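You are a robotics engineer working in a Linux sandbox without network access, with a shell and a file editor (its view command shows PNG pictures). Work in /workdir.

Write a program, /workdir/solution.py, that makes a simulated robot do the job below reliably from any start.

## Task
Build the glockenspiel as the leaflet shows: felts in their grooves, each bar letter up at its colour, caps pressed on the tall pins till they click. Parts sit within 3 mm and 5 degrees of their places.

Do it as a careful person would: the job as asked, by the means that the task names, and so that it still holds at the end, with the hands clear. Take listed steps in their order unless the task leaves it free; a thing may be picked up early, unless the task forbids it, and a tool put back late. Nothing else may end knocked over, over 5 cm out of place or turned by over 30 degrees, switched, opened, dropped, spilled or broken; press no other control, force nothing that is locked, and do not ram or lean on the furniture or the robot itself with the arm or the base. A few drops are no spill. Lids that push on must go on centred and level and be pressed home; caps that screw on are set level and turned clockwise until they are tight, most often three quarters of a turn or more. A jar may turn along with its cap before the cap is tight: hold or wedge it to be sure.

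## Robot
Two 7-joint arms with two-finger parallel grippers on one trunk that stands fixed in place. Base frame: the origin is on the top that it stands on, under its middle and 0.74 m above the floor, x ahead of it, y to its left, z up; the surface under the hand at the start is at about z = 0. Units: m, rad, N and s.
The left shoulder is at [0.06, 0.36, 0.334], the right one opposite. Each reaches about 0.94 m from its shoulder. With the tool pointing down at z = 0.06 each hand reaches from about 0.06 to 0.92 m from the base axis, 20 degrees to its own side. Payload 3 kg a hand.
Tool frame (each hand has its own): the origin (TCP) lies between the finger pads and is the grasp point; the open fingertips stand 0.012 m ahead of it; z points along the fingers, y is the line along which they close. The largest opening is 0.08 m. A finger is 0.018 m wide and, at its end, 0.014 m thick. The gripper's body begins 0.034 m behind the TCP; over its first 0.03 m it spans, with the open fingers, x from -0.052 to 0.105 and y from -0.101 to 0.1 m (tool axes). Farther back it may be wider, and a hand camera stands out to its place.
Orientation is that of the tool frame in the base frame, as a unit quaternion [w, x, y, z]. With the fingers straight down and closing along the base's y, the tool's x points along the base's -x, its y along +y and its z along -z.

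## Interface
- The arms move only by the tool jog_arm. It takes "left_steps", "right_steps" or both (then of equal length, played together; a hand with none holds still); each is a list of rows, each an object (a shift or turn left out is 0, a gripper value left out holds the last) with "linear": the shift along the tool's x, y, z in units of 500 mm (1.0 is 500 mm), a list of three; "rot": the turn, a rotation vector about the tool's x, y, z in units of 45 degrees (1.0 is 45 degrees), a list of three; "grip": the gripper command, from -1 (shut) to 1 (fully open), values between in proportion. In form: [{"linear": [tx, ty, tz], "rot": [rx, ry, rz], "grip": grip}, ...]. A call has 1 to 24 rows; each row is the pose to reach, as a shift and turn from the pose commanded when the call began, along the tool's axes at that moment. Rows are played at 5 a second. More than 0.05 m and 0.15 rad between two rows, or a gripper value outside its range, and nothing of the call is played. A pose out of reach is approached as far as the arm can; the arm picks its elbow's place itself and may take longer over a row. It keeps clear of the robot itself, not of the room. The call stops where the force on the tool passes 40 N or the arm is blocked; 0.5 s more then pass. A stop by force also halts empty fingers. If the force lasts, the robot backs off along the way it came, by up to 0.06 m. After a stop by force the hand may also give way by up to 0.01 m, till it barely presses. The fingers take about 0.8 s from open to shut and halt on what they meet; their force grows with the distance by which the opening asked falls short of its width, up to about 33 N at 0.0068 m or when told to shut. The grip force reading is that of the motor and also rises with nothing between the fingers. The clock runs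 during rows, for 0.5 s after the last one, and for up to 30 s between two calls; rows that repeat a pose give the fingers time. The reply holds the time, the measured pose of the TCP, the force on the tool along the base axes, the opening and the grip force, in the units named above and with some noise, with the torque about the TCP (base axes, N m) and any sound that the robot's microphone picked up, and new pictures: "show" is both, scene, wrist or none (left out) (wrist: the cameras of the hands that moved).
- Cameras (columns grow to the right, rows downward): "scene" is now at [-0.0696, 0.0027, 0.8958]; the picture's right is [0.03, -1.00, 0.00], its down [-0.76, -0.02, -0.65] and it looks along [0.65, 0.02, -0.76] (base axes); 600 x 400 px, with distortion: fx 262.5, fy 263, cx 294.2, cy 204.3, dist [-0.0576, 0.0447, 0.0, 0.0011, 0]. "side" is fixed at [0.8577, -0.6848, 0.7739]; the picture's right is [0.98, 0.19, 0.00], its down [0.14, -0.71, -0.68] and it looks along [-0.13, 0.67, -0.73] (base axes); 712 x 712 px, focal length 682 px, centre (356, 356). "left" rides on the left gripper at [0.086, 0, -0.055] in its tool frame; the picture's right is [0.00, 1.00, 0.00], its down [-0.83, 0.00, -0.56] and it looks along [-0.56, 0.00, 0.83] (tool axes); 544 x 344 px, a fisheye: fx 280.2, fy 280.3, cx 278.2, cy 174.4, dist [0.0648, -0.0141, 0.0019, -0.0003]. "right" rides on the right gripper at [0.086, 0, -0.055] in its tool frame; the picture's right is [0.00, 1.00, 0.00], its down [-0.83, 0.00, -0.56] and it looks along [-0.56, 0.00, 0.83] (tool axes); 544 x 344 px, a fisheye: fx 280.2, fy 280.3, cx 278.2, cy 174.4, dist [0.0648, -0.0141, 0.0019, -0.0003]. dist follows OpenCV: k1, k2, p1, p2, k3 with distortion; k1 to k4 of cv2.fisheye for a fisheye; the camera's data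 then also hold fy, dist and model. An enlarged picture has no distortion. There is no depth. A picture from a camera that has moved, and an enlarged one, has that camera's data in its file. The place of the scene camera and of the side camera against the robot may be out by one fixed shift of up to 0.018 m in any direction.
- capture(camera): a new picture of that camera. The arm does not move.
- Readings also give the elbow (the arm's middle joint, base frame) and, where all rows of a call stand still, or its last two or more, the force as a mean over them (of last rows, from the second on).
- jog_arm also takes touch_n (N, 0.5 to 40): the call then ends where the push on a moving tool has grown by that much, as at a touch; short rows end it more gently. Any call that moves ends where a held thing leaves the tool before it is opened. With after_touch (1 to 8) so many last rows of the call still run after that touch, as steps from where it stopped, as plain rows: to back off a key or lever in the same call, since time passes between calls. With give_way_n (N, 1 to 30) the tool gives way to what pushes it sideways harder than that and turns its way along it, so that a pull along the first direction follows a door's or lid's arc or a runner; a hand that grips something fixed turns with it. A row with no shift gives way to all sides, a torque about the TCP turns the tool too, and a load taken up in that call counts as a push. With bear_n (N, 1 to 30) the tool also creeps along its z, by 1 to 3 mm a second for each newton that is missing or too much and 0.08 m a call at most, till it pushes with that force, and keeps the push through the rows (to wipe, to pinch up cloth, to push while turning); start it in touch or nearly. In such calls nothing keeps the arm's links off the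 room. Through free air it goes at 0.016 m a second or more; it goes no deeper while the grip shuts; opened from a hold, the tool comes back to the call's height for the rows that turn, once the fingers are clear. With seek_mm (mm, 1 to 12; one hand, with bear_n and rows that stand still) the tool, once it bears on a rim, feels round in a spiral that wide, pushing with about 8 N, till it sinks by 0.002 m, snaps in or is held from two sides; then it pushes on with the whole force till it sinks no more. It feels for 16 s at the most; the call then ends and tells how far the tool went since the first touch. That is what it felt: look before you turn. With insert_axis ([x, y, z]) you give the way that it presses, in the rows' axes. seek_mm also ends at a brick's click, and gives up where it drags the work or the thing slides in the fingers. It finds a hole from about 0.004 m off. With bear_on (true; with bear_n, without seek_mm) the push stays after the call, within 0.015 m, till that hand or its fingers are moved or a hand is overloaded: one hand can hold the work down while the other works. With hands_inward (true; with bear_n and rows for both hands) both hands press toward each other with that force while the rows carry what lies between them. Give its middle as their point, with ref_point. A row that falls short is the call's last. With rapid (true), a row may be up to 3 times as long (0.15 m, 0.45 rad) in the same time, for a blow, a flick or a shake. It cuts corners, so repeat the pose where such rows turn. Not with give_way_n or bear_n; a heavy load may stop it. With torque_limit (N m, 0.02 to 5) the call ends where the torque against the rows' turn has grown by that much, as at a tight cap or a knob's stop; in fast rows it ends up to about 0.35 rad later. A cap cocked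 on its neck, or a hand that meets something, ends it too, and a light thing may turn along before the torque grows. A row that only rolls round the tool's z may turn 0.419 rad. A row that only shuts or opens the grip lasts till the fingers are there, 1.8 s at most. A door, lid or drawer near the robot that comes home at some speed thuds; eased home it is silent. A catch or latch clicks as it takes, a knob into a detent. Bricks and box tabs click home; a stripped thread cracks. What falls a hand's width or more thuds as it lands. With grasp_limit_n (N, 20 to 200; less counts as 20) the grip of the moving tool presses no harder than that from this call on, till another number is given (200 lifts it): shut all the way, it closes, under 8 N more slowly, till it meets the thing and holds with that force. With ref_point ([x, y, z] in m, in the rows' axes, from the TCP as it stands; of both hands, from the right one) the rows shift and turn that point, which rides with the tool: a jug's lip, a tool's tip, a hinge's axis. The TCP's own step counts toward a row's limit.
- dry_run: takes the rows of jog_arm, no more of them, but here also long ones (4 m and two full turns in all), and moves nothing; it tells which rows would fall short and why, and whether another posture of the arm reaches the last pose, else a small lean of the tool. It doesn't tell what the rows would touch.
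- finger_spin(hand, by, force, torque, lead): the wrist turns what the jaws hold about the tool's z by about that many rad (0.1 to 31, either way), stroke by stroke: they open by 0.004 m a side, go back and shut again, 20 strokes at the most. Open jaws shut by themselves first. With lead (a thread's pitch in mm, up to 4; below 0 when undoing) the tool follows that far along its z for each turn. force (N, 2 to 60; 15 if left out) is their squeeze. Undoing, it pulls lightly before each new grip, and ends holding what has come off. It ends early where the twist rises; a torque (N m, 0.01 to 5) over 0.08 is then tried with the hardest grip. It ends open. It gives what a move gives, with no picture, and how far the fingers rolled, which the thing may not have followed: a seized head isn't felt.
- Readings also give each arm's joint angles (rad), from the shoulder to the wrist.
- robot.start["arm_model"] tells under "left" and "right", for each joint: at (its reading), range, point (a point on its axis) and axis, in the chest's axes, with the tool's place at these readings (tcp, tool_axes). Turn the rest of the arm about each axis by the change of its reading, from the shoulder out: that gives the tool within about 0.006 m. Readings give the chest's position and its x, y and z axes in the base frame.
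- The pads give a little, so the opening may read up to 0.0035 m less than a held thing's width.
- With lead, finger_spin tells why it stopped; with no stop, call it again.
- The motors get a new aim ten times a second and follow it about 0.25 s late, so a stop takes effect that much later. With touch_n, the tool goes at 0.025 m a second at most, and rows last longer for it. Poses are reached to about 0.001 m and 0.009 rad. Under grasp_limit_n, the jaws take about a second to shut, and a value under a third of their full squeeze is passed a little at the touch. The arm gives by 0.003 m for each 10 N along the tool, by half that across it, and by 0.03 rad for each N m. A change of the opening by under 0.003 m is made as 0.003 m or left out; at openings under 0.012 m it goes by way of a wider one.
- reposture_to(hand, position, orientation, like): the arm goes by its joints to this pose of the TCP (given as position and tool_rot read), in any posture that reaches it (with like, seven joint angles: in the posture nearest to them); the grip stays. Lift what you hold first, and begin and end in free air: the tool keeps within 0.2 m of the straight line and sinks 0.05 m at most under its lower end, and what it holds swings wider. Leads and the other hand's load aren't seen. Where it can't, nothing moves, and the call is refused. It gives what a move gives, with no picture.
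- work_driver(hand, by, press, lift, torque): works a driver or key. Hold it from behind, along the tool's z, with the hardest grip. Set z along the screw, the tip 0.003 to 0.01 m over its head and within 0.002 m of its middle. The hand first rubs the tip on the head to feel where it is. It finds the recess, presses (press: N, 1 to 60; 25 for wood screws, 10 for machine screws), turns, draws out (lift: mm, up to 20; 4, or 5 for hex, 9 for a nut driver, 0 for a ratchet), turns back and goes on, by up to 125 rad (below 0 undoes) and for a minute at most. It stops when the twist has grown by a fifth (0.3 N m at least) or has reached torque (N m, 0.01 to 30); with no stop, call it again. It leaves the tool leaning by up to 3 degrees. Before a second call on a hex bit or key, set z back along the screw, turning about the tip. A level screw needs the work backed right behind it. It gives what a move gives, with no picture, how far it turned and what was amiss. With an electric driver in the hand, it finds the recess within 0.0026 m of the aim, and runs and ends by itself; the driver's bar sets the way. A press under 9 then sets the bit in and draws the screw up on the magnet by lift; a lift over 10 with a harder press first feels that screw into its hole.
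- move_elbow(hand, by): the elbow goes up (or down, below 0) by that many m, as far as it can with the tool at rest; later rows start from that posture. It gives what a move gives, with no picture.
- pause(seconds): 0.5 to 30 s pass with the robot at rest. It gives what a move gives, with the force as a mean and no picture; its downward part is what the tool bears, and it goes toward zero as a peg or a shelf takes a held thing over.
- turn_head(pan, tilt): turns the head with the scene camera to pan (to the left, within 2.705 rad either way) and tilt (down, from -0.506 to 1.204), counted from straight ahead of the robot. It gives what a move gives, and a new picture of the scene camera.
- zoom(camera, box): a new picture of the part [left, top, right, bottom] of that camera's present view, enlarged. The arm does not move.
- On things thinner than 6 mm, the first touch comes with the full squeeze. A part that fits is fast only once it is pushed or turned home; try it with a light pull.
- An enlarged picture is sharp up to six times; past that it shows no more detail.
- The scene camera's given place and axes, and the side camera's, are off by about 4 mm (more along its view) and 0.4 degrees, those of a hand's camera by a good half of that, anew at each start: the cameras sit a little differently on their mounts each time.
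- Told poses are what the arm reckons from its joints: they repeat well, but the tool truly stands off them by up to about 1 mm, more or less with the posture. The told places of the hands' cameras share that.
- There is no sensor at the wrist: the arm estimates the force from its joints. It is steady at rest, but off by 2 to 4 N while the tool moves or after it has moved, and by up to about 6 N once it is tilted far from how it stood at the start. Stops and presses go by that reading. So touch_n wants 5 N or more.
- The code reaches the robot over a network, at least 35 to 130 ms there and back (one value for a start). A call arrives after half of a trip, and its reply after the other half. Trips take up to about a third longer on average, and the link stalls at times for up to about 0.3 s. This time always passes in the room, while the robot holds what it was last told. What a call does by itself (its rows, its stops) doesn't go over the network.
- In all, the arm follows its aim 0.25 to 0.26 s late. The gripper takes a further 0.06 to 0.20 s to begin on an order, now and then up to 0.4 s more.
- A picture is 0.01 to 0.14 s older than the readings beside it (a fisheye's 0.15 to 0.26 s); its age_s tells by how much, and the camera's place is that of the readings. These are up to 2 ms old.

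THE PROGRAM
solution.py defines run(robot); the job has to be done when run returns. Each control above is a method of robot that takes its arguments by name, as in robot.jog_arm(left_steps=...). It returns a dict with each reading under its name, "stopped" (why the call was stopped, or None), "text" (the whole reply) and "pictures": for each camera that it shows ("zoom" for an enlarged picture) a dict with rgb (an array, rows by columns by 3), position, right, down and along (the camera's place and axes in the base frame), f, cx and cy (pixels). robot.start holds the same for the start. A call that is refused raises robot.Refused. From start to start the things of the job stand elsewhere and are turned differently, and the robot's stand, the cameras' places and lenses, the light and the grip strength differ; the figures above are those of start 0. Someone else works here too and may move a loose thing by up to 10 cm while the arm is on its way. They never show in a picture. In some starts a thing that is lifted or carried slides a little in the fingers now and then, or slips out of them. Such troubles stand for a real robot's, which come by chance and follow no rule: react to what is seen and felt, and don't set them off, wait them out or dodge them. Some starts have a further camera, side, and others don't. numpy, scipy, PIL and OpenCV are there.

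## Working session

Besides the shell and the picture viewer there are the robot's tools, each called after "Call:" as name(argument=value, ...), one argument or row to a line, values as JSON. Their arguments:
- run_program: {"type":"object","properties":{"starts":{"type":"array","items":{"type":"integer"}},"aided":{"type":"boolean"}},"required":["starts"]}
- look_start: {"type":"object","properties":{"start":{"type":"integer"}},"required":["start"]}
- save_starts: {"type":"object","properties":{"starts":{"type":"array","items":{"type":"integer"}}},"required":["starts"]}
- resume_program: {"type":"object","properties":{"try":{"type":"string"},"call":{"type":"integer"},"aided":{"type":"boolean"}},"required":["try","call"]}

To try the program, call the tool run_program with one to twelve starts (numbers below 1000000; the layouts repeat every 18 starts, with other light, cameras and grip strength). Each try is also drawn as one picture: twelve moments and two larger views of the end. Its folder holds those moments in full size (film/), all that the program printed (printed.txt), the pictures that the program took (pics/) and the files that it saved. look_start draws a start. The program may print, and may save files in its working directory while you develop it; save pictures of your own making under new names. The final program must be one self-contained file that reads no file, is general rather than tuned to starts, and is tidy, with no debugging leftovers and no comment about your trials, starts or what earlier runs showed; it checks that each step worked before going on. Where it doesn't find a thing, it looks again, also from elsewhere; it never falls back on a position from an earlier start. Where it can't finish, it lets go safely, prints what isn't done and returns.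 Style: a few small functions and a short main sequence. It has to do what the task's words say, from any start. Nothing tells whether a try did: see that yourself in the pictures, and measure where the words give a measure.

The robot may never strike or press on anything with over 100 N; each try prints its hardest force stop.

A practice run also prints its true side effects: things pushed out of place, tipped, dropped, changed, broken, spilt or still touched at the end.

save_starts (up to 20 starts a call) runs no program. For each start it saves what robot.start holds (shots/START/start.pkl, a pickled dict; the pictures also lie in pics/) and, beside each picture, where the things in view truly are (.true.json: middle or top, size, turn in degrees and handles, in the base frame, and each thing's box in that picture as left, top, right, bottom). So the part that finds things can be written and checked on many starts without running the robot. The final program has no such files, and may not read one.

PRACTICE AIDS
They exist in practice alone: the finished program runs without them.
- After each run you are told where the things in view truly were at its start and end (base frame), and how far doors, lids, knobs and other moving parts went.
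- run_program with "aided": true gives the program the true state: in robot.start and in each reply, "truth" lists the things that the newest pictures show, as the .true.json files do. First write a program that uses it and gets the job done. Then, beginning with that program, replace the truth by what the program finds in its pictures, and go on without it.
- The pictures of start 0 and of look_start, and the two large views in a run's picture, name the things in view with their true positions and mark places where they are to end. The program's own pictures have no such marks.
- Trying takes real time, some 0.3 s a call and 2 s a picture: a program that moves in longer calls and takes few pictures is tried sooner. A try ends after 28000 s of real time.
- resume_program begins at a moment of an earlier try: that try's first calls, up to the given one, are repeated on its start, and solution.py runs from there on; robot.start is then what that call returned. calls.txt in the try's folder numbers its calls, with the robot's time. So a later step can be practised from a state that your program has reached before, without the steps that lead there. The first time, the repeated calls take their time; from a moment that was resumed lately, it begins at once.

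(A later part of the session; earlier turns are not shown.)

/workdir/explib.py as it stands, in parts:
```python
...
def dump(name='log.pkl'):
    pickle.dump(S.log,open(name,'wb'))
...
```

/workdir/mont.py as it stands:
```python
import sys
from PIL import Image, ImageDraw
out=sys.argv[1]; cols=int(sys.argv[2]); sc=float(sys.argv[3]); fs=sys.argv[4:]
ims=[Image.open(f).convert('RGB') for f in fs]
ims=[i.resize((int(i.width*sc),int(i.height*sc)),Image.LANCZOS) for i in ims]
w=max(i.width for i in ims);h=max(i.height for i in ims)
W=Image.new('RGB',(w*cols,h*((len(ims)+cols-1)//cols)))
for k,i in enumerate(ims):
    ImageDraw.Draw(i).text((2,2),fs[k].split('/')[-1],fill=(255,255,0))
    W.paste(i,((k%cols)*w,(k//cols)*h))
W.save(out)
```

Call:
run_program(
  starts=[9],
)

```text
start 9: the program ran to its end; ended at 41 s after 50 calls; force stops 0; side effects: none; picture: runs/004_start9/film.png
truly, at the start (base frame, m): felt strip middle [0.722, 0.01, 0.019], turned 90.0 degrees; felt strip middle [0.769, 0.01, 0.019], turned 90.0 degrees; low c chime bar middle [0.63, -0.28, 0.024], turned 180.0 degrees; d chime bar middle [0.52, -0.28, 0.024], turned 180.0 degrees; e chime bar middle [0.685, -0.28, 0.024], turned 180.0 degrees; f chime bar middle [0.575, -0.28, 0.024], turned 180.0 degrees; g chime bar middle [0.63, 0.3, 0.024], turned 180.0 degrees; a chime bar middle [0.52, 0.3, 0.024], turned 180.0 degrees; b chime bar middle [0.685, 0.3, 0.024], turned 180.0 degrees; high c chime bar middle [0.575, 0.3, 0.024], turned 180.0 degrees; pin cap middle [0.742, -0.239, 0.019], turned -71.0 degrees; pin cap middle [0.719, -0.274, 0.019], turned 122.0 degrees; pin cap middle [0.814, -0.362, 0.009], turned 19.0 degrees; pin cap middle [0.817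, -0.401, 0.007], turned -134.0 degrees; pin cap middle [0.758, 0.21, 0.021], turned -90.0 degrees; pin cap middle [0.817, 0.239, 0.007], turned -99.0 degrees
truly, at the end (base frame, m): felt strip middle [0.722, 0.01, 0.019], turned 90.0 degrees; felt strip middle [0.769, 0.01, 0.019], turned 90.0 degrees; low c chime bar middle [0.63, -0.28, 0.024], turned 180.0 degrees; d chime bar middle [0.52, -0.28, 0.024], turned 180.0 degrees; e chime bar middle [0.685, -0.28, 0.024], turned 180.0 degrees; f chime bar middle [0.575, -0.28, 0.024], turned 180.0 degrees; g chime bar middle [0.63, 0.3, 0.024], turned 180.0 degrees; a chime bar middle [0.52, 0.3, 0.024], turned 180.0 degrees; b chime bar middle [0.685, 0.3, 0.024], turned 180.0 degrees; high c chime bar middle [0.575, 0.3, 0.024], turned 180.0 degrees; pin cap middle [0.742, -0.239, 0.019], turned -71.0 degrees; pin cap middle [0.719, -0.274, 0.019], turned 122.0 degrees; pin cap middle [0.814, -0.362, 0.009], turned 19.0 degrees; pin cap middle [0.817, -0.401, 0.007], turned -134.0 degrees; pin cap middle [0.758, 0.21, 0.021], turned -90.0 degrees; pin cap middle [0.817, 0.239, 0.007], turned -99.0 degrees
left [0.55 0.45 0.35] None err [ 0.8 -1.   0. ] [0.   0.11 0.11] F [-1.3, -1.6, 0.0] w 0.08 0.0 t 2.6
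46.220217695932355
right [ 0.68 -0.25  0.2 ] None err [-0.3 -0.1 -0.1] [-0.26  0.02 -0.32] F [1.1, -1.0, 1.2] w 0.08 0.0 t 5.2
right [ 0.68 -0.25  0.2 ] None err [-0.2  0.1 -0.1] [ 0.15  0.06 -0.01] F [1.1, -2.8, 0.9] w 0.08 0.1 t 9.2
right [ 0.68 -0.25  0.2 ] None err [-0.2  0.1 -0.1] [ 0.15  0.06 -0.01] F [1.0, -2.7, 0.9] w 0.0247 0.1 t 11.7
right [ 0.62 -0.1   0.2 ] None err [-0.9  0.4  0. ] [-0.34 -0.23  0.34] F [1.7, -3.3, 0.9] w 0.08 0.0 t 13.7
right [ 0.64 -0.07  0.14] None err [-0.1 -0.2  0.3] [-0.23 -0.23  0.11] F [1.3, -0.6, 1.0] w 0.08 0.0 t 15.1
right [0.64 0.01 0.14] None err [-0.3  0.4  0.5] [ 0.   -0.23  0.11] F [1.1, 0.2, -1.3] w 0.08 0.1 t 16.8
right [0.64 0.09 0.14] None err [-0.3  0.2  0.2] [ 0.   -0.23  0.11] F [1.7, -1.4, 1.1] w 0.08 0.0 t 18.4
right [0.7  0.01 0.14] None err [-0.8 -0.3  0. ] [ 0.11 -0.23  0.  ] F [1.7, -0.6, 0.4] w 0.08 0.1 t 20.2
right [0.6  0.01 0.14] None err [-0.4 -0.5  0.2] [ 0.11 -0.23  0.11] F [3.5, -0.2, -1.5] w 0.08 0.0 t 22.1
right [0.6  0.01 0.16] None err [-0.8  0.   0.2] [ 0.02 -0.19  0.11] F [0.6, -0.6, -0.9] w 0.08 0.1 t 23.9
right [0.6  0.02 0.14] None err [-0.3 -0.1  0.3] [-0.11 -0.04  0.13] F [0.6, -1.5, 2.1] w 0.08 0.0 t 26.6
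right [0.6  0.06 0.14] None err [-0.5  0.1  0. ] [0.   0.16 0.08] F [2.7, -3.5, 1.5] w 0.08 0.0 t 29.0
right [ 0.6  -0.02  0.14] None err [-0.6 -0.4  0.1] [0.   0.16 0.  ] F [2.5, -0.8, 0.6] w 0.08 0.1 t 30.6
right [0.62 0.   0.14] None err [-0.2 -0.2  0.5] [-0.12  0.13  0.1 ] F [2.0, -2.0, -0.6] w 0.08 0.0 t 34.3
right [ 0.6  -0.02  0.14] None err [-0.6 -0.1  0.5] [-0.21  0.09  0.23] F [2.7, -0.1, 1.5] w 0.08 0.1 t 36.7
right [ 0.6  -0.04  0.14] None err [-0.1 -0.1 -0.1] [ 0.08  0.08 -0.  ] F [0.8, 0.2, 0.0] w 0.08 0.0 t 39.1
right [0.6  0.04 0.14] None err [-0.7  0.1  0.2] [-0.    0.16 -0.  ] F [-1.1, -0.6, -0.4] w 0.08 0.0 t 40.8
{'stopped': None, 'text': '1.47 times; it has an f, cx and cy of its own', '1.47 times; it has an f, cx and cy of its own': ''}
```

```bash
cd /workdir; ls runs/004_start9; python3 mont.py tmp/m1.png 3 0.9 $(ls runs/004_start9/pics/*zoom*.png | head -6)
```

```text
calls.txt
film
film.png
log.pkl
pics
printed.txt
solution.py
```

View /workdir/tmp/m1.png

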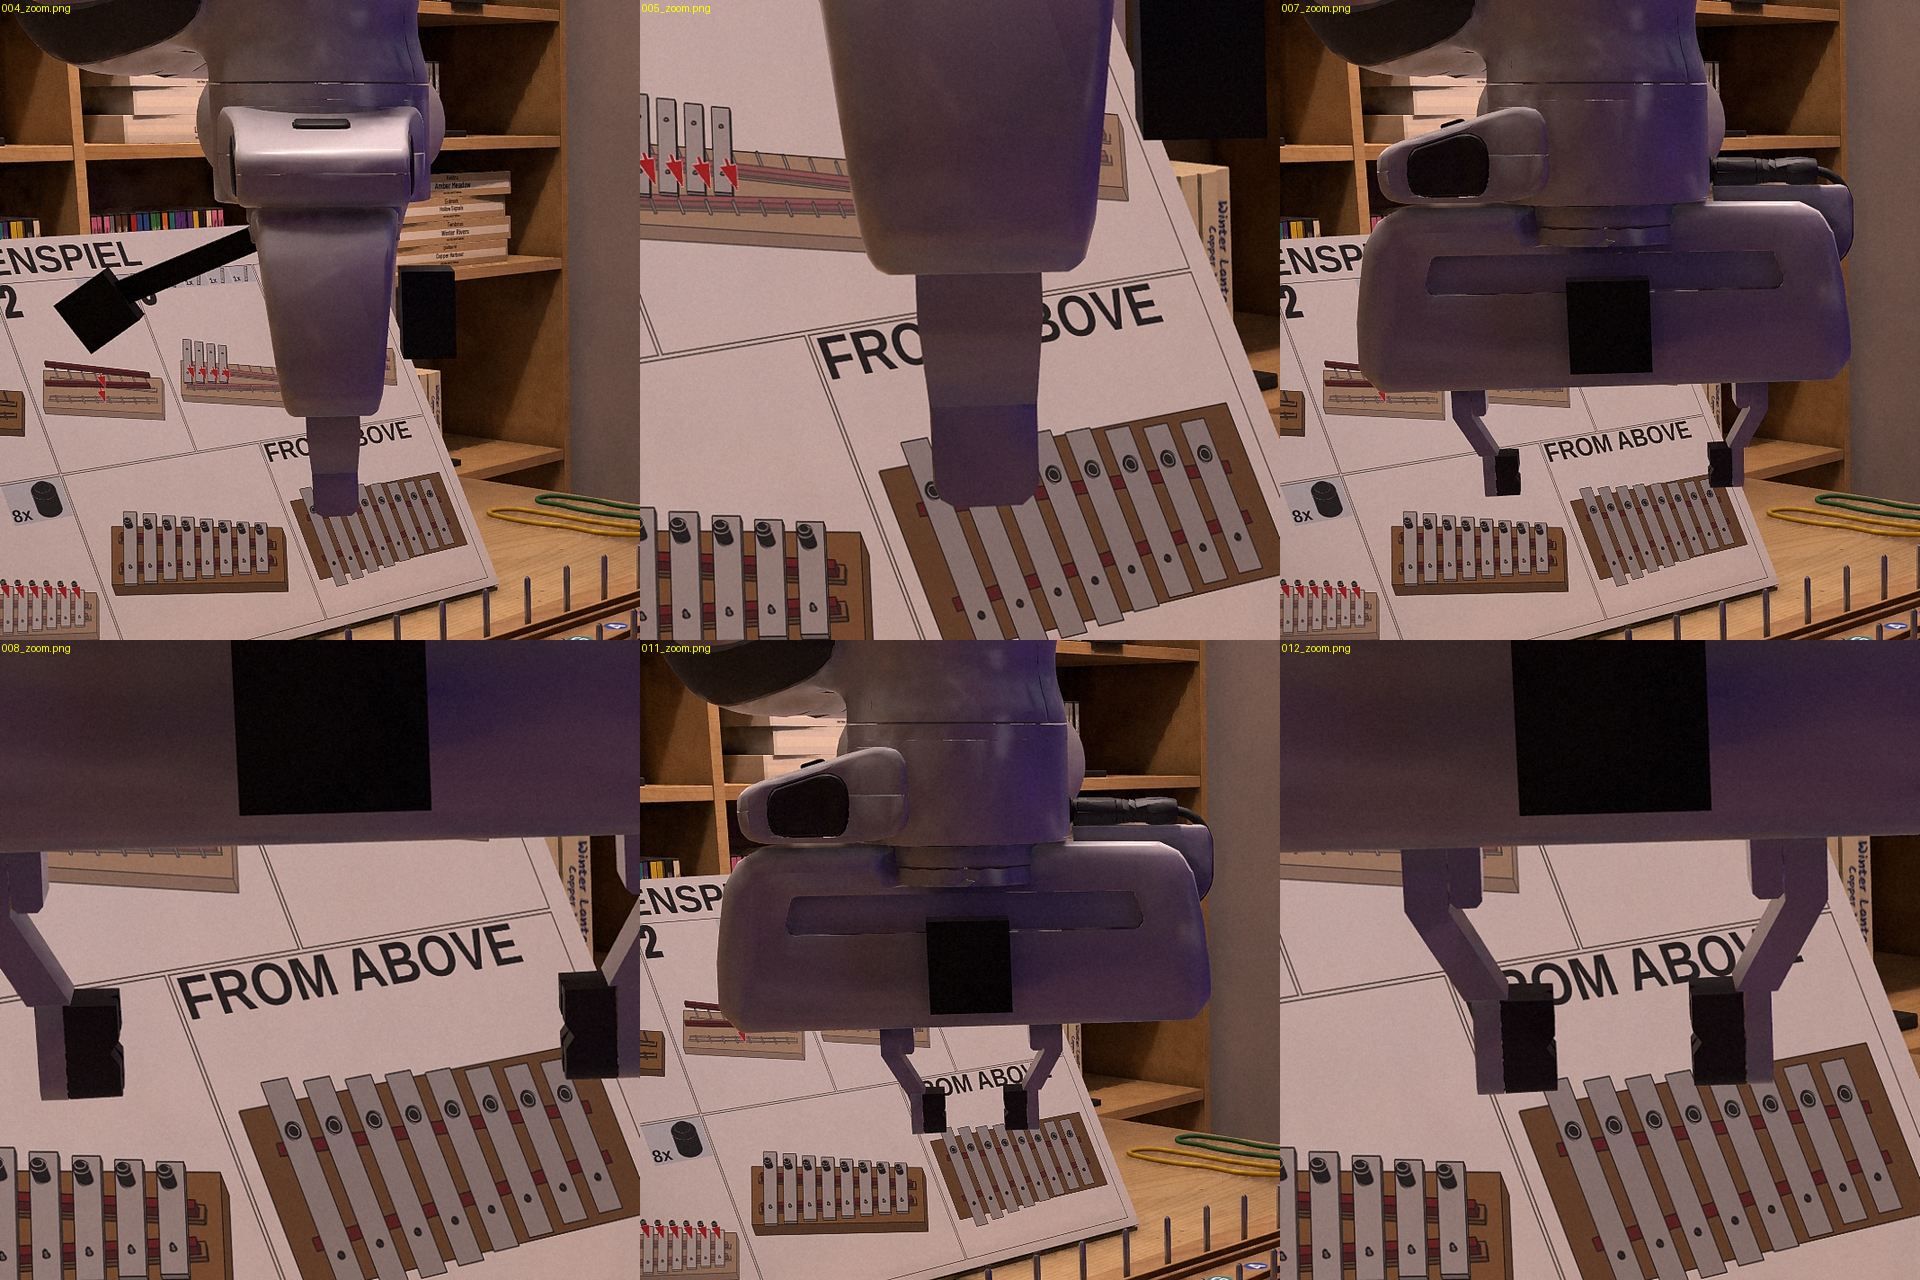

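```bash
cd /workdir; python3 mont.py tmp/m1.png 4 0.9 $(ls runs/004_start9/pics/*zoom*.png | tail -13 | head -12)
```

```text
(no output)
```

View /workdir/tmp/m1.png

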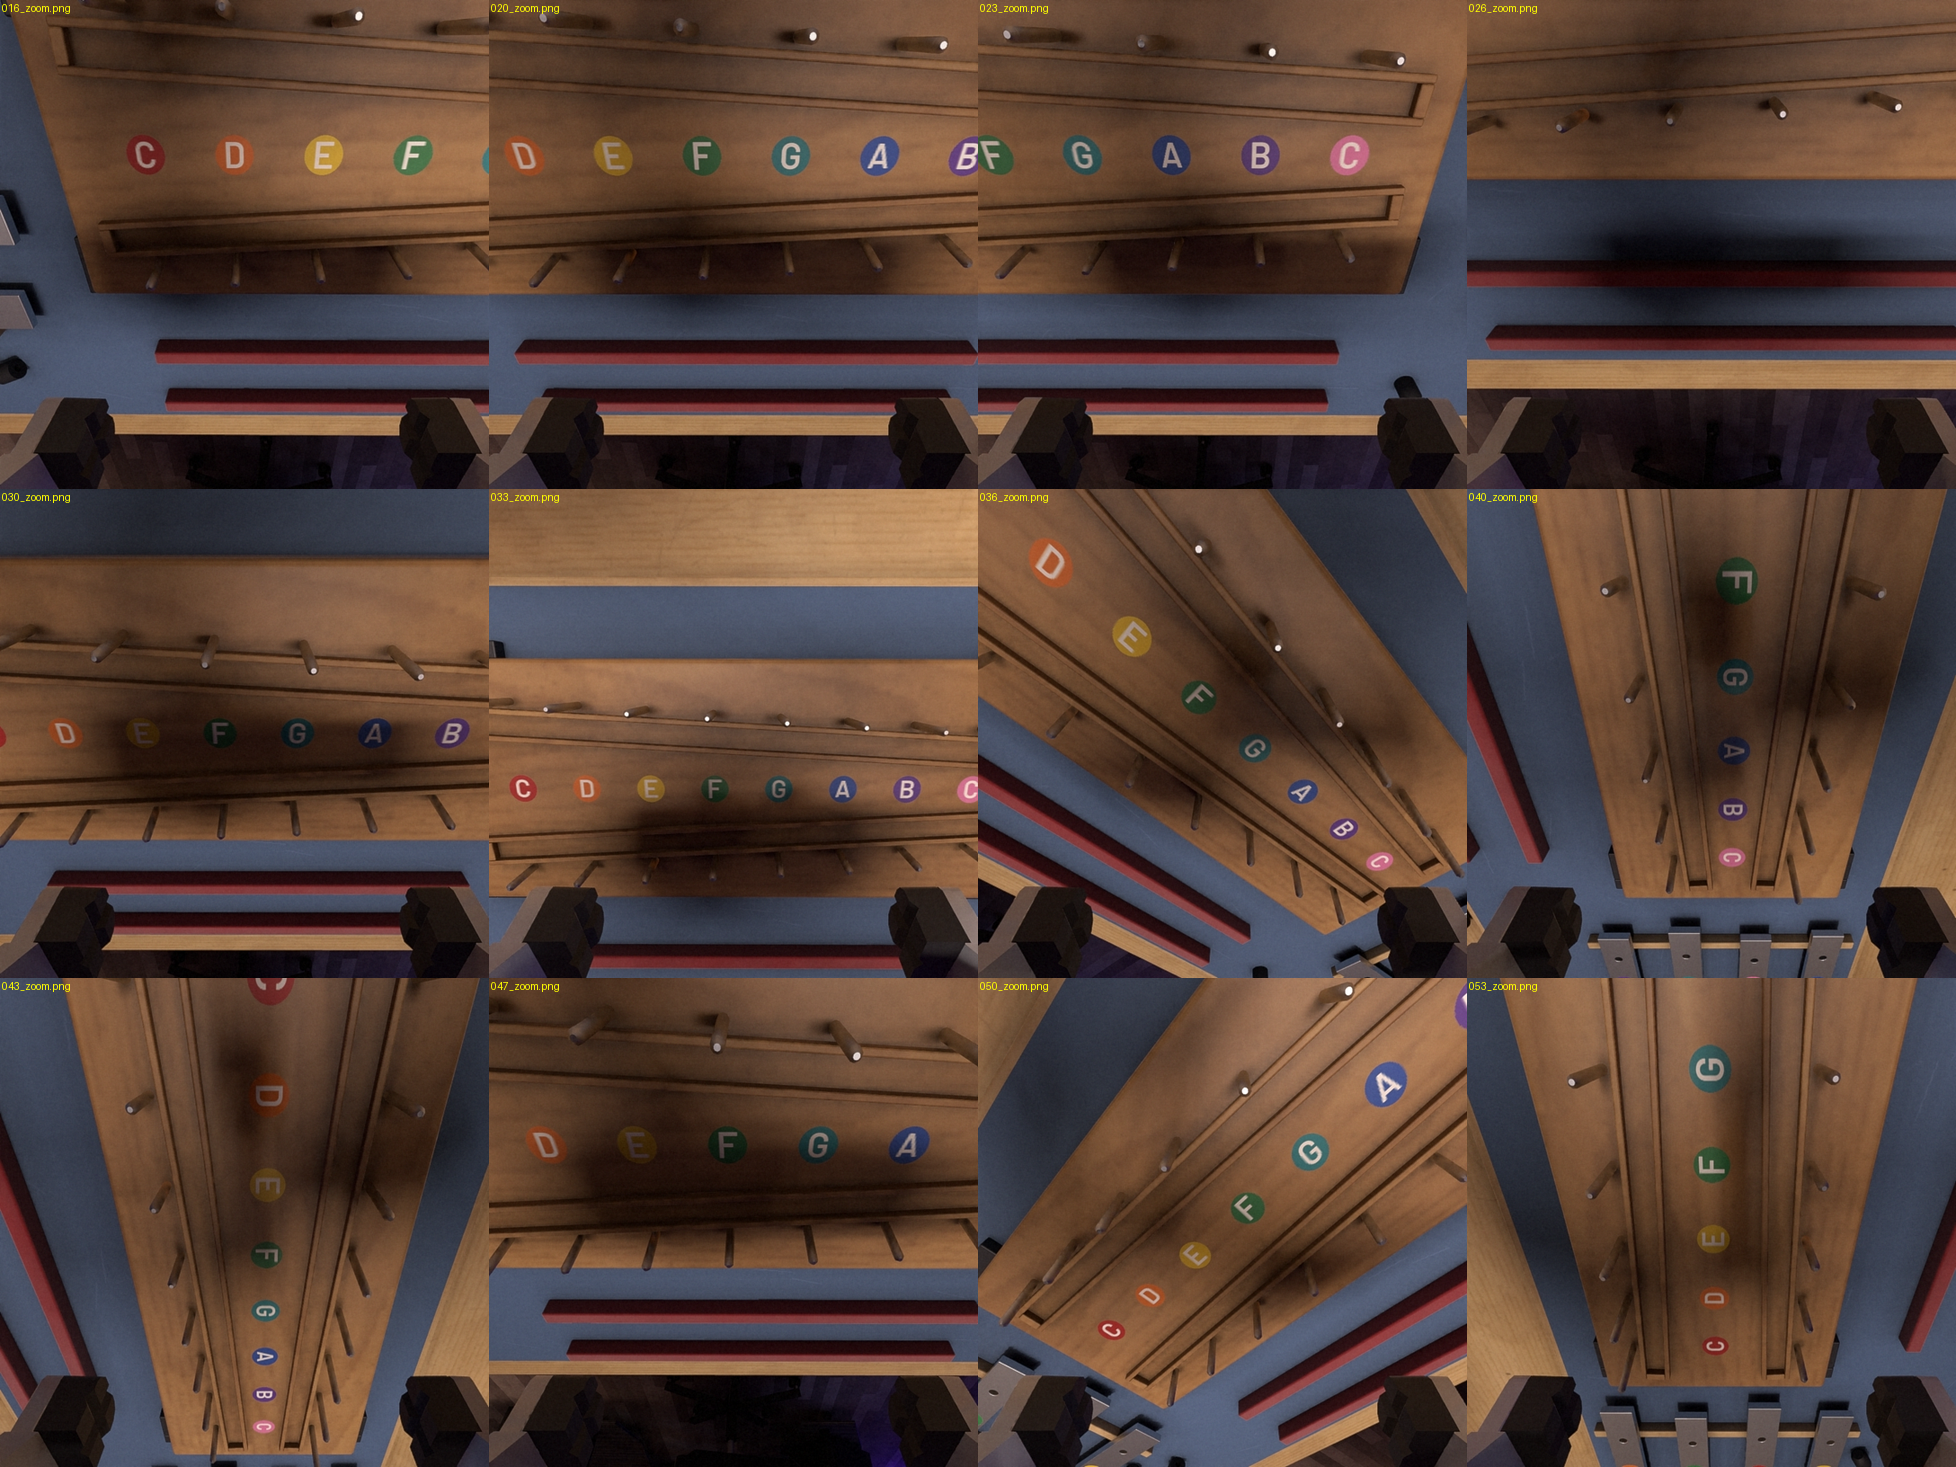

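```bash
cd /workdir; cat > vis.py <<'EOF'
import numpy as np, cv2, pickle, json
from scipy.spatial.transform import Rotation as Rot
from scipy.optimize import least_squares
from scipy import ndimage as ndi
from PIL import Image
def axes(c): 
    A=np.array([c['right'],c['down'],c['along']],float)
    u,_,vt=np.linalg.svd(A); return u@vt
def project(c,P):
    d=(np.asarray(P,float)-c['position'])@axes(c).T
    x,y,z=d[...,0],d[...,1],d[...,2]
    m=c.get('model'); fy=c.get('fy',c['f'])
    if m=='fisheye':
        r=np.hypot(x,y)+1e-12; t=np.arctan2(r,z); k=c['dist']; t2=t*t
        s=t*(1+t2*(k[0]+t2*(k[1]+t2*(k[2]+t2*k[3]))))/r
        a,b=x*s,y*s
    else:
        z=np.maximum(z,1e-3); a,b=x/z,y/z
        if m=='radial':
            k1,k2,p1,p2,k3=c['dist']; r2=a*a+b*b; s=1+r2*(k1+r2*(k2+r2*k3))
            a,b=a*s+2*p1*a*b+p2*(r2+2*a*a),b*s+p1*(r2+2*b*b)+2*p2*a*b
    return np.stack([c['cx']+c['f']*a,c['cy']+fy*b],-1)
def ortho(c,z,x0,x1,y0,y1,res):
    X,Y=np.meshgrid(np.arange(x0,x1,res),np.arange(y0,y1,res),indexing='ij')
    uv=project(c,np.stack([X,Y,np.full_like(X,z)],-1)).astype(np.float32)
    return cv2.remap(c['rgb'],uv[...,0],uv[...,1],cv2.INTER_CUBIC)
def loadpic(f):
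    c=json.load(open(f[:-4]+'.json')); c={k:(np.array(v) if isinstance(v,list) else v) for k,v in c.items()}
    c['rgb']=np.array(Image.open(f).convert('RGB')); return c
EOF
cat > a1.py <<'EOF'
from vis import *
L=[l for l in pickle.load(open('runs/004_start9/log.pkl','rb')) if l['tag']=='frame']
for l in L[:6]:
    c=l['pic']; r=l['read']; q=r['right_tool_rot']; R=Rot.from_quat([q[1],q[2],q[3],q[0]])
    print(np.round(R.inv().apply(c['position']-r['right_position']),5), np.round(R.inv().apply(axes(c)),4).ravel(), c['f'],c['cx'],c['cy'])
ims=[ortho(L[i]['pic'],0.034,0.5,0.70,-0.18,0.20,0.0004) for i in (1,5,11,17)]
Image.fromarray(np.vstack([np.hstack(ims[:2]),np.hstack(ims[2:])])).save('tmp/m1.png')
EOF
python3 a1.py
```

```text
[ 0.08608 -0.00084 -0.05444] [ 8.000e-04  1.000e+00 -7.000e-04 -8.275e-01  3.000e-04 -5.614e-01
 -5.614e-01  1.100e-03  8.275e-01] 280.2 278.2 174.4
[ 0.08618 -0.00084 -0.05444] [ 9.000e-04  1.000e+00 -7.000e-04 -8.276e-01  3.000e-04 -5.614e-01
 -5.614e-01  1.100e-03  8.276e-01] 410.8 285.4 323.8
[ 0.08608 -0.00133 -0.05474] [ 6.000e-04  1.000e+00 -1.000e-03 -8.277e-01 -1.000e-04 -5.612e-01
 -5.612e-01  1.200e-03  8.277e-01] 280.2 278.2 174.4
[ 0.08608 -0.00143 -0.05484] [ 6.000e-04  1.000e+00 -1.200e-03 -8.277e-01 -2.000e-04 -5.612e-01
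 -5.612e-01  1.300e-03  8.277e-01] 410.8 285.4 323.8
[ 0.08578 -0.00093 -0.05494] [ 1.000e-04  1.000e+00 -1.200e-03 -8.279e-01 -6.000e-04 -5.609e-01
 -5.609e-01  1.100e-03  8.279e-01] 280.2 278.2 174.4
[ 0.08588 -0.00083 -0.05494] [ 2.000e-04  1.000e+00 -1.300e-03 -8.279e-01 -6.000e-04 -5.609e-01
 -5.609e-01  1.200e-03  8.279e-01] 410.8 285.4 323.8
```

View /workdir/tmp/m1.png

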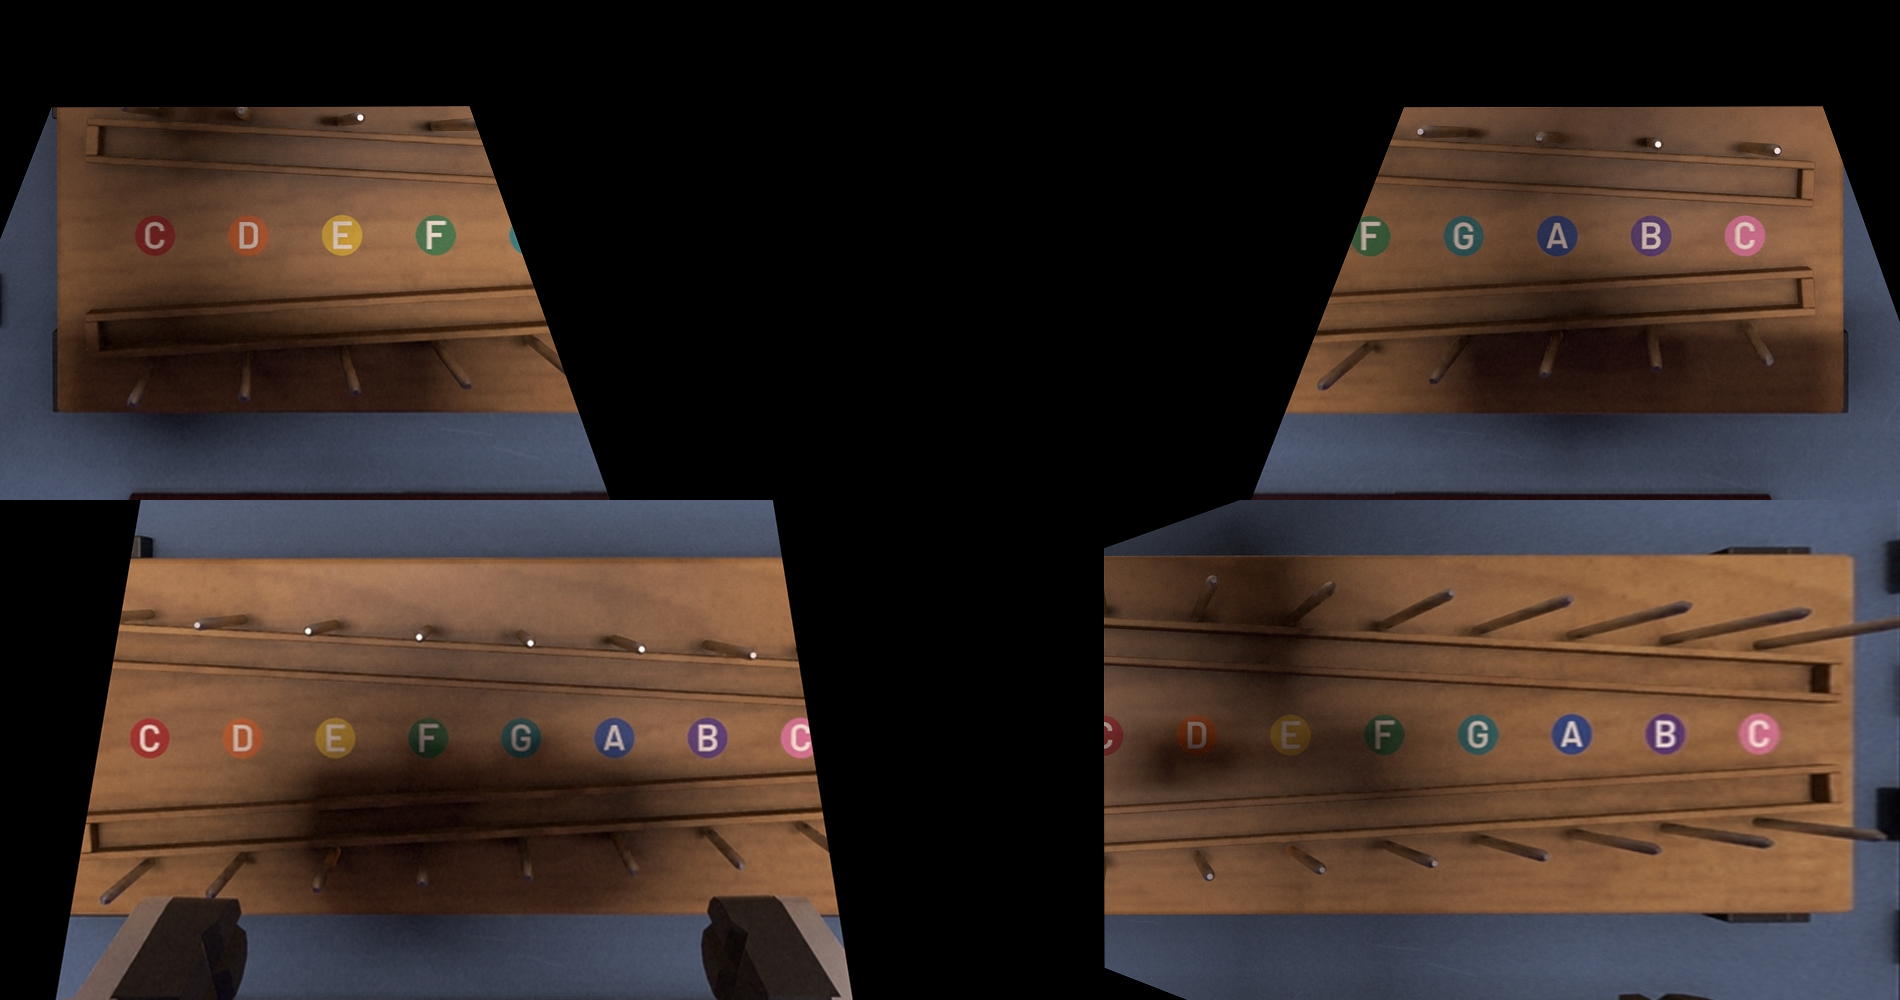

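```bash
cd /workdir; cat >> vis.py <<'EOF'
CAM_AT=np.array([0.086,0,-0.055])
def logimg(c):
    if 'log' not in c: c['log']=np.log(cv2.GaussianBlur(c['rgb'].astype(np.float32),(0,0),0.7)+12)
    return c['log']
def sample(img,uv):
    uv=np.asarray(uv,np.float32); sh=uv.shape[:-1]; uv=uv.reshape(-1,sh[-1],2)
    o=cv2.remap(img,uv[...,0],uv[...,1],cv2.INTER_LINEAR,borderMode=cv2.BORDER_REPLICATE)
    return o.reshape(sh+img.shape[2:])
def edges(c,P,T,reach):
    """P points, T tangents -> measured px, normals, strength"""
    u=project(c,P); t=project(c,P+1e-4*T)-u; t/=np.linalg.norm(t,axis=1)[:,None]+1e-12
    n=np.stack([t[:,1],-t[:,0]],1)
    s=np.arange(-reach-1,reach+1.01,0.5)
    prof=sum(sample(logimg(c),u[:,None]+s[None,:,None]*n[:,None]+k*t[:,None]) for k in (-1,0,1))/3
    g=prof[:,2:]-prof[:,:-2]; s=s[1:-1]
    m=g.mean(2,keepdims=True); g=np.sqrt((m[...,0])**2+4*((g-m)**2).sum(2))
    i=np.clip(g.argmax(1),1,len(s)-2); k=np.arange(len(P))
    a,b,d=g[k,i-1],g[k,i],g[k,i+1]
    off=s[i]+0.5*np.clip(0.5*(a-d)/np.minimum(a-2*b+d,-1e-6),-1,1)
    h,w=c['rgb'].shape[:2]
    ok=(u[:,0]>reach+2)&(u[:,0]<w-reach-3)&(u[:,1]>reach+2)&(u[:,1]<h-reach-3)&(b>0.04)&(abs(off)<reach-0.3)
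    return u+off[:,None]*n,n,ok
def moved(c,x):
    A=axes(c); A2=Rot.from_rotvec(x[3:6]).as_matrix()@A
    d=dict(c); d['position']=c['position']+x[:3]@A; d['right'],d['down'],d['along']=A2
    return d
EOF
cat > a2.py <<'EOF'
from vis import *
np.set_printoptions(precision=3,suppress=True,linewidth=160)
L=[l['pic'] for l in pickle.load(open('runs/004_start9/log.pkl','rb')) if l['tag']=='frame']
for c in L: logimg(c)
Z=L[1::2]
a=np.linspace(0,2*np.pi,24,endpoint=False); C=np.stack([np.cos(a),np.sin(a),0*a],1); CT=np.stack([-np.sin(a),np.cos(a),0*a],1)
def model(g):
    x,y,z,yaw,pitch,r,hw1,hw2,hl1,hl2=g
    P=[np.array([0,(i-3.5)*pitch,0])+r*C for i in range(8)]; T=[CT]*8
    s=np.linspace(-1,1,30)
    P+=[np.stack([0*s-hw1,s*0.12,0*s],1),np.stack([0*s+hw2,s*0.12,0*s],1),np.stack([s*0.03,0*s-hl1,0*s],1),np.stack([s*0.03,0*s+hl2,0*s],1)]
    T+=[np.tile([0,1.,0],(30,1))]*2+[np.tile([1.,0,0],(30,1))]*2
    R=Rot.from_euler('z',yaw)
    return R.apply(np.vstack(P))+[x,y,z],R.apply(np.vstack(T))
g0=np.array([0.594,0.011,0.037,0,0.0365,0.0078,0.07,0.07,0.165,0.165])
x=np.r_[g0,np.zeros(6),np.zeros(6*len(Z))]
def cams(x): return [moved(moved(c,x[10:16]),x[16+6*i:22+6*i]) for i,c in enumerate(Z)]
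for reach in (9,6,4,3,2,2):
    P,T=model(x[:10]); M=[edges(c,P,T,reach) for c in cams(x)]
    def res(x):
        P,_=model(x[:10])
        o=[((project(c,P[ok])-u[ok])*n[ok]).sum(1) for c,(u,n,ok) in zip(cams(x),M)]
        return np.concatenate(o+[x[10:13]/0.003,x[13:16]/0.005,(x[16:].reshape(-1,6)/np.array([3e-4]*3+[1e-3]*3)).ravel()])
    s=least_squares(res,x,loss='cauchy',f_scale=max(0.5,reach/5),x_scale=1e-3,max_nfev=15); x=s.x
    print(reach,np.median(abs(s.fun)),x[:10]*1000,x[10:16]*1000)
print(x[16:].reshape(-1,6)*1000)
for j,c in enumerate(L[::2]):
    cc=moved(moved(c,x[10:16]),x[16+6*j:22+6*j]); P,T=model(x[:10]); u,n,ok=edges(cc,P[:192],T[:192],2)
    print(j,np.linalg.lstsq(n[ok],((u-project(cc,P[:192]))*n).sum(1)[ok],rcond=None)[0])
pickle.dump((cams(x),x[:10]),open('tmp/ba.pkl','wb'))
EOF
time python3 a2.py
```

```text
9 0.8080928978643945 [594.371   9.443  38.198   2.479  35.989   7.185  69.917  68.762 165.234 163.307] [ 0.276 -0.258  1.644  5.37   4.206  1.426]
6 0.3929266691877109 [594.402   9.198  38.019   4.13   36.093   7.522  70.051  68.606 164.688 163.644] [ 0.417 -0.429  1.975  5.439  4.418  3.447]
4 0.22861577197976868 [594.399   9.203  38.535   0.442  36.073   7.626  69.887  68.4   163.819 163.655] [ 0.086 -0.14   2.     4.437  2.848  0.183]
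3 0.21067930100173138 [594.447   9.239  39.106  -0.505  35.998   7.629  69.799  68.194 163.351 163.228] [ 0.137  0.221  1.938  3.522  2.858 -0.807]
2 0.20849425018834306 [594.452   9.26   39.238  -0.771  35.989   7.629  69.788  68.142 163.215 163.076] [ 0.142  0.325  1.915  3.052  2.857 -1.285]
2 0.2013501454196838 [594.387   9.296  41.023  -0.399  36.019   7.637  69.853  68.179 163.346 163.215] [ 0.093  1.348  0.342  2.885  2.503 -1.003]
[[ -0.096   0.219   0.063   0.294  -0.282  -0.169]
 [  0.21   -0.059  -0.106  -0.066  -0.074   0.176]
 [  0.694  -0.045   0.533   0.045   5.748   2.012]
 [  0.     -0.563  -0.011  -0.071   0.01   -0.032]
 [  0.059  -0.031   0.083   2.653  -0.086   0.194]
 [ -0.002  -0.006  -0.553  -3.31   -0.082  -0.127]
 [ -0.085  -0.036  -0.009  -0.208  -0.035   1.005]
 [ -4.041   0.063  -0.001  -0.609 -20.61  -12.23 ]
 [ -3.438  -0.007   0.131  -0.995 -18.411 -13.364]
 [ -0.089  -0.04   -0.039   2.408   0.444  -0.35 ]
 [  0.055   0.178  -0.293   0.295   0.383  -0.159]
 [  3.879   0.011  -0.19    0.134  20.139  12.667]
 [  3.974   0.046   0.123   0.084  20.247  12.86 ]]
0 [-0.325 -0.095]
1 [-0.241 -0.54 ]
2 [-0.674 -0.068]
3 [-0.155 -1.072]
4 [-0.413 -0.133]
5 [-0.417 -0.27 ]
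6 [-0.147 -0.84 ]
7 [-0.236 -0.355]
8 [-0.228 -0.542]
9 [-0.126  0.097]
10 [-0.393 -0.299]
11 [-0.455 -0.278]
12 [-0.102 -0.321]
real	0m8.053s
user	0m15.098s
sys	0m0.176s
```

```bash
cd /workdir; cat >> vis.py <<'EOF'
def gauss_newton(data,x,x0,sigma,soft,rounds=4):
    """data(x)->px residuals; prior x0+-sigma; cauchy weights"""
    x=np.array(x,float); sigma=np.asarray(sigma,float)
    for _ in range(rounds):
        r=data(x); J=np.stack([(data(x+np.eye(len(x))[k]*1e-6)-r)/1e-6 for k in range(len(x))],1)*sigma
        w=1/(1+(r/soft)**2)/soft**2
        H=J.T@(J*w[:,None])+np.eye(len(x))
        x-=sigma*np.linalg.solve(H,J.T@(w*r)+(x-x0)/sigma)
    return x,data(x),np.sqrt(np.diag(np.linalg.inv(H)))*sigma
EOF
sed -i "s/c\['cx'\]+c\['f'\]\*a,c\['cy'\]+fy\*b/c['cx']-0.5+c['f']*a,c['cy']-0.5+fy*b/" vis.py
python3 - <<'EOF'
s=open('/workdir/a2.py').read()
s=s.replace("return np.concatenate(o+[x[10:13]/0.003,x[13:16]/0.005,(x[16:].reshape(-1,6)/np.array([3e-4]*3+[1e-3]*3)).ravel()])","return np.concatenate(o)")
s=s.replace("s=least_squares(res,x,loss='cauchy',f_scale=max(0.5,reach/5),x_scale=1e-3,max_nfev=15); x=s.x","x,fun,sd=gauss_newton(res,x,x0,sig,max(0.7,reach/4),3)")
s=s.replace("s.fun","fun").replace("def cams","x0=x.copy(); sig=np.r_[[0.02]*10,[0.003]*3,[0.005]*3,np.tile([2e-4]*3+[5e-4]*3,len(Z))]\ndef cams")
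s=s.replace("(9,6,4,3,2,2)","(9,9,6,6,4,4,3,2,2)")
open('/workdir/a2.py','w').write(s+"print(sd[:16]*1000)\n")
EOF
time python3 a2.py
```

```text
9 1.0894796992861555 [594.398   9.883  38.329   2.471  35.951   7.081  69.869  68.746 164.6   163.669] [0.329 0.077 1.654 2.235 4.159 1.124]
9 1.199033997582863 [594.606   9.851  38.349   1.28   35.817   6.998  69.953  68.453 164.416 163.509] [0.312 0.004 2.044 2.581 4.515 0.079]
6 0.9195216310716543 [594.676   9.699  38.307   0.934  35.832   7.117  70.01   68.413 164.36  163.758] [ 0.346  0.01   2.051  2.689  4.749 -0.148]
6 0.798976656980382 [594.651   9.598  38.163   1.286  35.887   7.226  70.005  68.441 164.31  163.861] [ 0.401 -0.088  2.138  2.785  4.89   0.333]
4 0.38285183575063636 [594.457   9.397  38.276   1.163  36.054   7.524  69.85   68.543 164.029 164.028] [ 0.211 -0.27   2.081  3.623  3.88   0.178]
4 0.30883084701430064 [594.356   9.336  38.432   0.825  36.099   7.618  69.717  68.62  163.952 164.007] [ 0.095 -0.275  1.981  3.895  3.41   0.123]
3 0.2753444314841298 [594.306   9.317  38.513   0.549  36.103   7.646  69.681  68.644 163.908 163.963] [ 0.102 -0.367  1.939  4.395  3.504  0.136]
2 0.2704185215564374 [594.301   9.315  38.577   0.569  36.101   7.654  69.608  68.627 163.824 163.896] [ 0.074 -0.424  1.943  4.707  3.39   0.033]
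2 0.2719247947226219 [594.297   9.314  38.552   0.549  36.101   7.656  69.608  68.632 163.823 163.897] [ 0.076 -0.465  1.959  4.837  3.408  0.04 ]
[[-0.168  0.302 -0.052  0.37  -0.048 -0.053]
 [ 0.226 -0.06  -0.193  0.071 -0.361  0.14 ]
 [-0.02  -0.011  0.13   0.179  0.233  0.213]
 [-0.    -0.139 -0.042 -0.147  0.002 -0.008]
 [ 0.058  0.161 -0.166  0.55  -0.182 -0.024]
 [-0.002 -0.107 -0.021 -0.13  -0.063 -0.061]
 [-0.117 -0.122  0.144 -0.118 -0.092  0.666]
 [-0.121 -0.01   0.239 -0.008 -0.343  0.172]
 [ 0.082 -0.218  0.339 -0.678 -0.352 -0.425]
 [-0.091 -0.014 -0.246  0.253  0.116 -0.269]
 [ 0.073  0.099 -0.083  0.203 -0.04  -0.179]
 [ 0.044  0.077 -0.154  0.094  0.474 -0.073]
 [ 0.036  0.041  0.114 -0.589  0.692 -0.099]]
0 [-0.155  0.123]
1 [-0.03  -0.343]
2 [-0.42   0.211]
3 [ 0.263 -0.691]
4 [-0.21  -0.039]
5 [-0.251 -0.133]
6 [-0.081 -0.575]
7 [-0.022 -0.193]
8 [ 0.076 -0.355]
9 [0.033 0.355]
10 [-0.116 -0.093]
11 [-0.457 -0.038]
12 [-0.319 -0.321]
[0.081 0.08  0.62  1.22  0.048 0.013 0.099 0.095 0.23  0.231 0.134 0.346 0.484 0.386 0.769 1.061]
real	0m2.751s
user	0m5.092s
sys	0m0.140s
```

```bash
cd /workdir; cat > a3.py <<'EOF'
from vis import *
np.set_printoptions(precision=2,suppress=True,linewidth=160)
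Z,g=pickle.load(open('tmp/ba.pkl','rb'))
O=g[:3]; R=Rot.from_euler('z',g[3])
W=lambda P:R.apply(P)+O
Ls=np.array([175,165,156,151,143,135,127,124])/1000
# voting: darkness/gradient consistency of pin sides + tip disc
a=np.linspace(0,2*np.pi,12,endpoint=False); C=np.stack([np.cos(a),np.sin(a),0*a],1); CT=np.stack([-np.sin(a),np.cos(a),0*a],1)
def pin(c,x):
    px,py,h,r,rt=x
    B=W(np.array([px,py,0])); v=B-c['position']; v[2]=0; d=np.linalg.norm(v); v/=d; s=np.array([-v[1],v[0],0])
    zs=np.linspace(0.35,0.85,8)[:,None]*np.array([0,0,h])
    return np.vstack([B+zs+r*s,B+zs-r*s,B+[0,0,h]+rt*C]),np.vstack([np.tile([0,0,1.],(16,1)),CT]),d
out={}
for side,h0 in ((-1,0.030),(1,0.022)):
  for i in range(8):
    best=None
    # coarse search with tip brightness contrast
    G=np.stack(np.meshgrid(side*(0.276*Ls[i]+np.arange(-0.003,0.004,0.0003)),(i-3.5)*g[4]+np.arange(-0.001,0.0011,0.0003),np.arange(0.016,0.04,0.0004),indexing='ij'),-1).reshape(-1,3)
    sc=0
    for c in Z:
        P=W(G); ring=project(c,P[:,None]+0.0019*C); mid=project(c,P[:,None]+0.0006*C)
        ok=(mid[:,0]>3).all(1)&(mid[:,0]<540).all(1)
        sc=sc+ok*np.abs(sample(logimg(c),mid).mean(1)[:,2]-sample(logimg(c),ring).mean(1)[:,2])
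    x=np.r_[G[sc.argmax()],0.002,0.0011]; x0=x.copy()
    for reach in (2.5,2,1.5):
        M=[]
        for c in Z:
            P,T,d=pin(c,x); u,n,ok=edges(c,P,T,reach)
            if d<0.03: ok[:16]=False
            M.append((u,n,ok))
        f=lambda x:np.concatenate([((project(c,pin(c,x)[0])-u)*n).sum(1)[ok] for c,(u,n,ok) in zip(Z,M)])
        x,r,sd=gauss_newton(f,x,x0,[0.002]*5,0.5)
    print(side,i,x0[:3]*1000,x*1000,len(r),np.median(abs(r)).round(2),'half/L',abs(x[0]/Ls[i]).round(4))
    out[side,i]=x
pickle.dump(out,open('tmp/pins.pkl','wb'))
# groove views
def ort(c,z,x0,x1,y0,y1,res):
    X,Y=np.meshgrid(np.arange(x0,x1,res),np.arange(y0,y1,res),indexing='ij')
    uv=project(c,W(np.stack([X,Y,np.full_like(X,z)],-1).reshape(-1,3))).reshape(X.shape+(2,)).astype(np.float32)
    im=cv2.remap(c['rgb'],uv[...,0],uv[...,1],cv2.INTER_CUBIC)
    im=np.clip(im*1.6,0,255).astype(np.uint8)
    for v in range(0,im.shape[0],50): im[v,::5]=(0,255,255)
    for v in range(0,im.shape[1],50): im[::5,v]=(0,255,255)
    return im
ims=[ort(Z[k],0.003,-0.06,0.06,y0,y0+0.045,0.0001) for k,y0 in ((0,-0.165),(12,-0.165),(2,0.12),(7,0.12))]
Image.fromarray(np.hstack(ims)).save('tmp/m1.png')
EOF
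time python3 a3.py
```

```text
-1 0 [ -49.5  -125.25   25.2 ] [ -49.17 -128.64   23.26    2.04    1.79] 34 0.22 half/L 0.281
-1 1 [-46.14 -90.35  32.4 ] [-46.2  -90.27  32.53   1.9    0.97] 120 0.34 half/L 0.28
-1 2 [-44.26 -54.25  32.4 ] [-44.19 -54.23  32.56   1.97   0.93] 217 0.32 half/L 0.2832
-1 3 [-42.28 -18.15  32.4 ] [-42.13 -18.09  32.48   1.96   0.95] 220 0.35 half/L 0.279
-1 4 [-40.37  17.95  32.4 ] [-40.18  18.08  32.57   1.98   0.98] 237 0.26 half/L 0.281
-1 5 [-38.16  54.05  32.8 ] [-38.18  54.16  32.56   1.94   0.96] 213 0.23 half/L 0.2828
-1 6 [-36.25  90.15  32.8 ] [-36.18  90.35  32.49   1.84   0.96] 132 0.25 half/L 0.2849
-1 7 [-33.92 127.45  29.2 ] [-34.09 126.22  32.61   1.92   0.97] 81 0.23 half/L 0.2749
1 0 [  48.9  -125.55   23.6 ] [  47.97 -126.12   24.91    1.87    1.66] 143 0.28 half/L 0.2741
1 1 [ 47.04 -89.75  22.4 ] [ 46.11 -90.26  22.86   1.87   1.65] 177 0.24 half/L 0.2794
1 2 [ 43.66 -54.25  24.4 ] [ 44.02 -54.19  25.36   1.9    0.95] 207 0.18 half/L 0.2822
1 3 [ 41.68 -18.15  24.4 ] [ 42.05 -18.08  25.45   1.92   1.  ] 268 0.24 half/L 0.2785
1 4 [39.77 18.25 24.4 ] [40.06 18.04 25.48  1.91  0.97] 266 0.21 half/L 0.2801
1 5 [37.86 54.35 25.2 ] [38.02 54.12 25.69  1.92  0.93] 242 0.26 half/L 0.2817
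1 6 [36.85 89.85 23.2 ] [36.04 90.27 25.22  1.9   1.03] 189 0.2 half/L 0.2838
1 7 [ 35.12 126.85  23.6 ] [ 34.11 126.58  25.25   1.8    1.23] 94 0.32 half/L 0.2751
real	0m3.853s
user	0m4.194s
sys	0m0.261s
```

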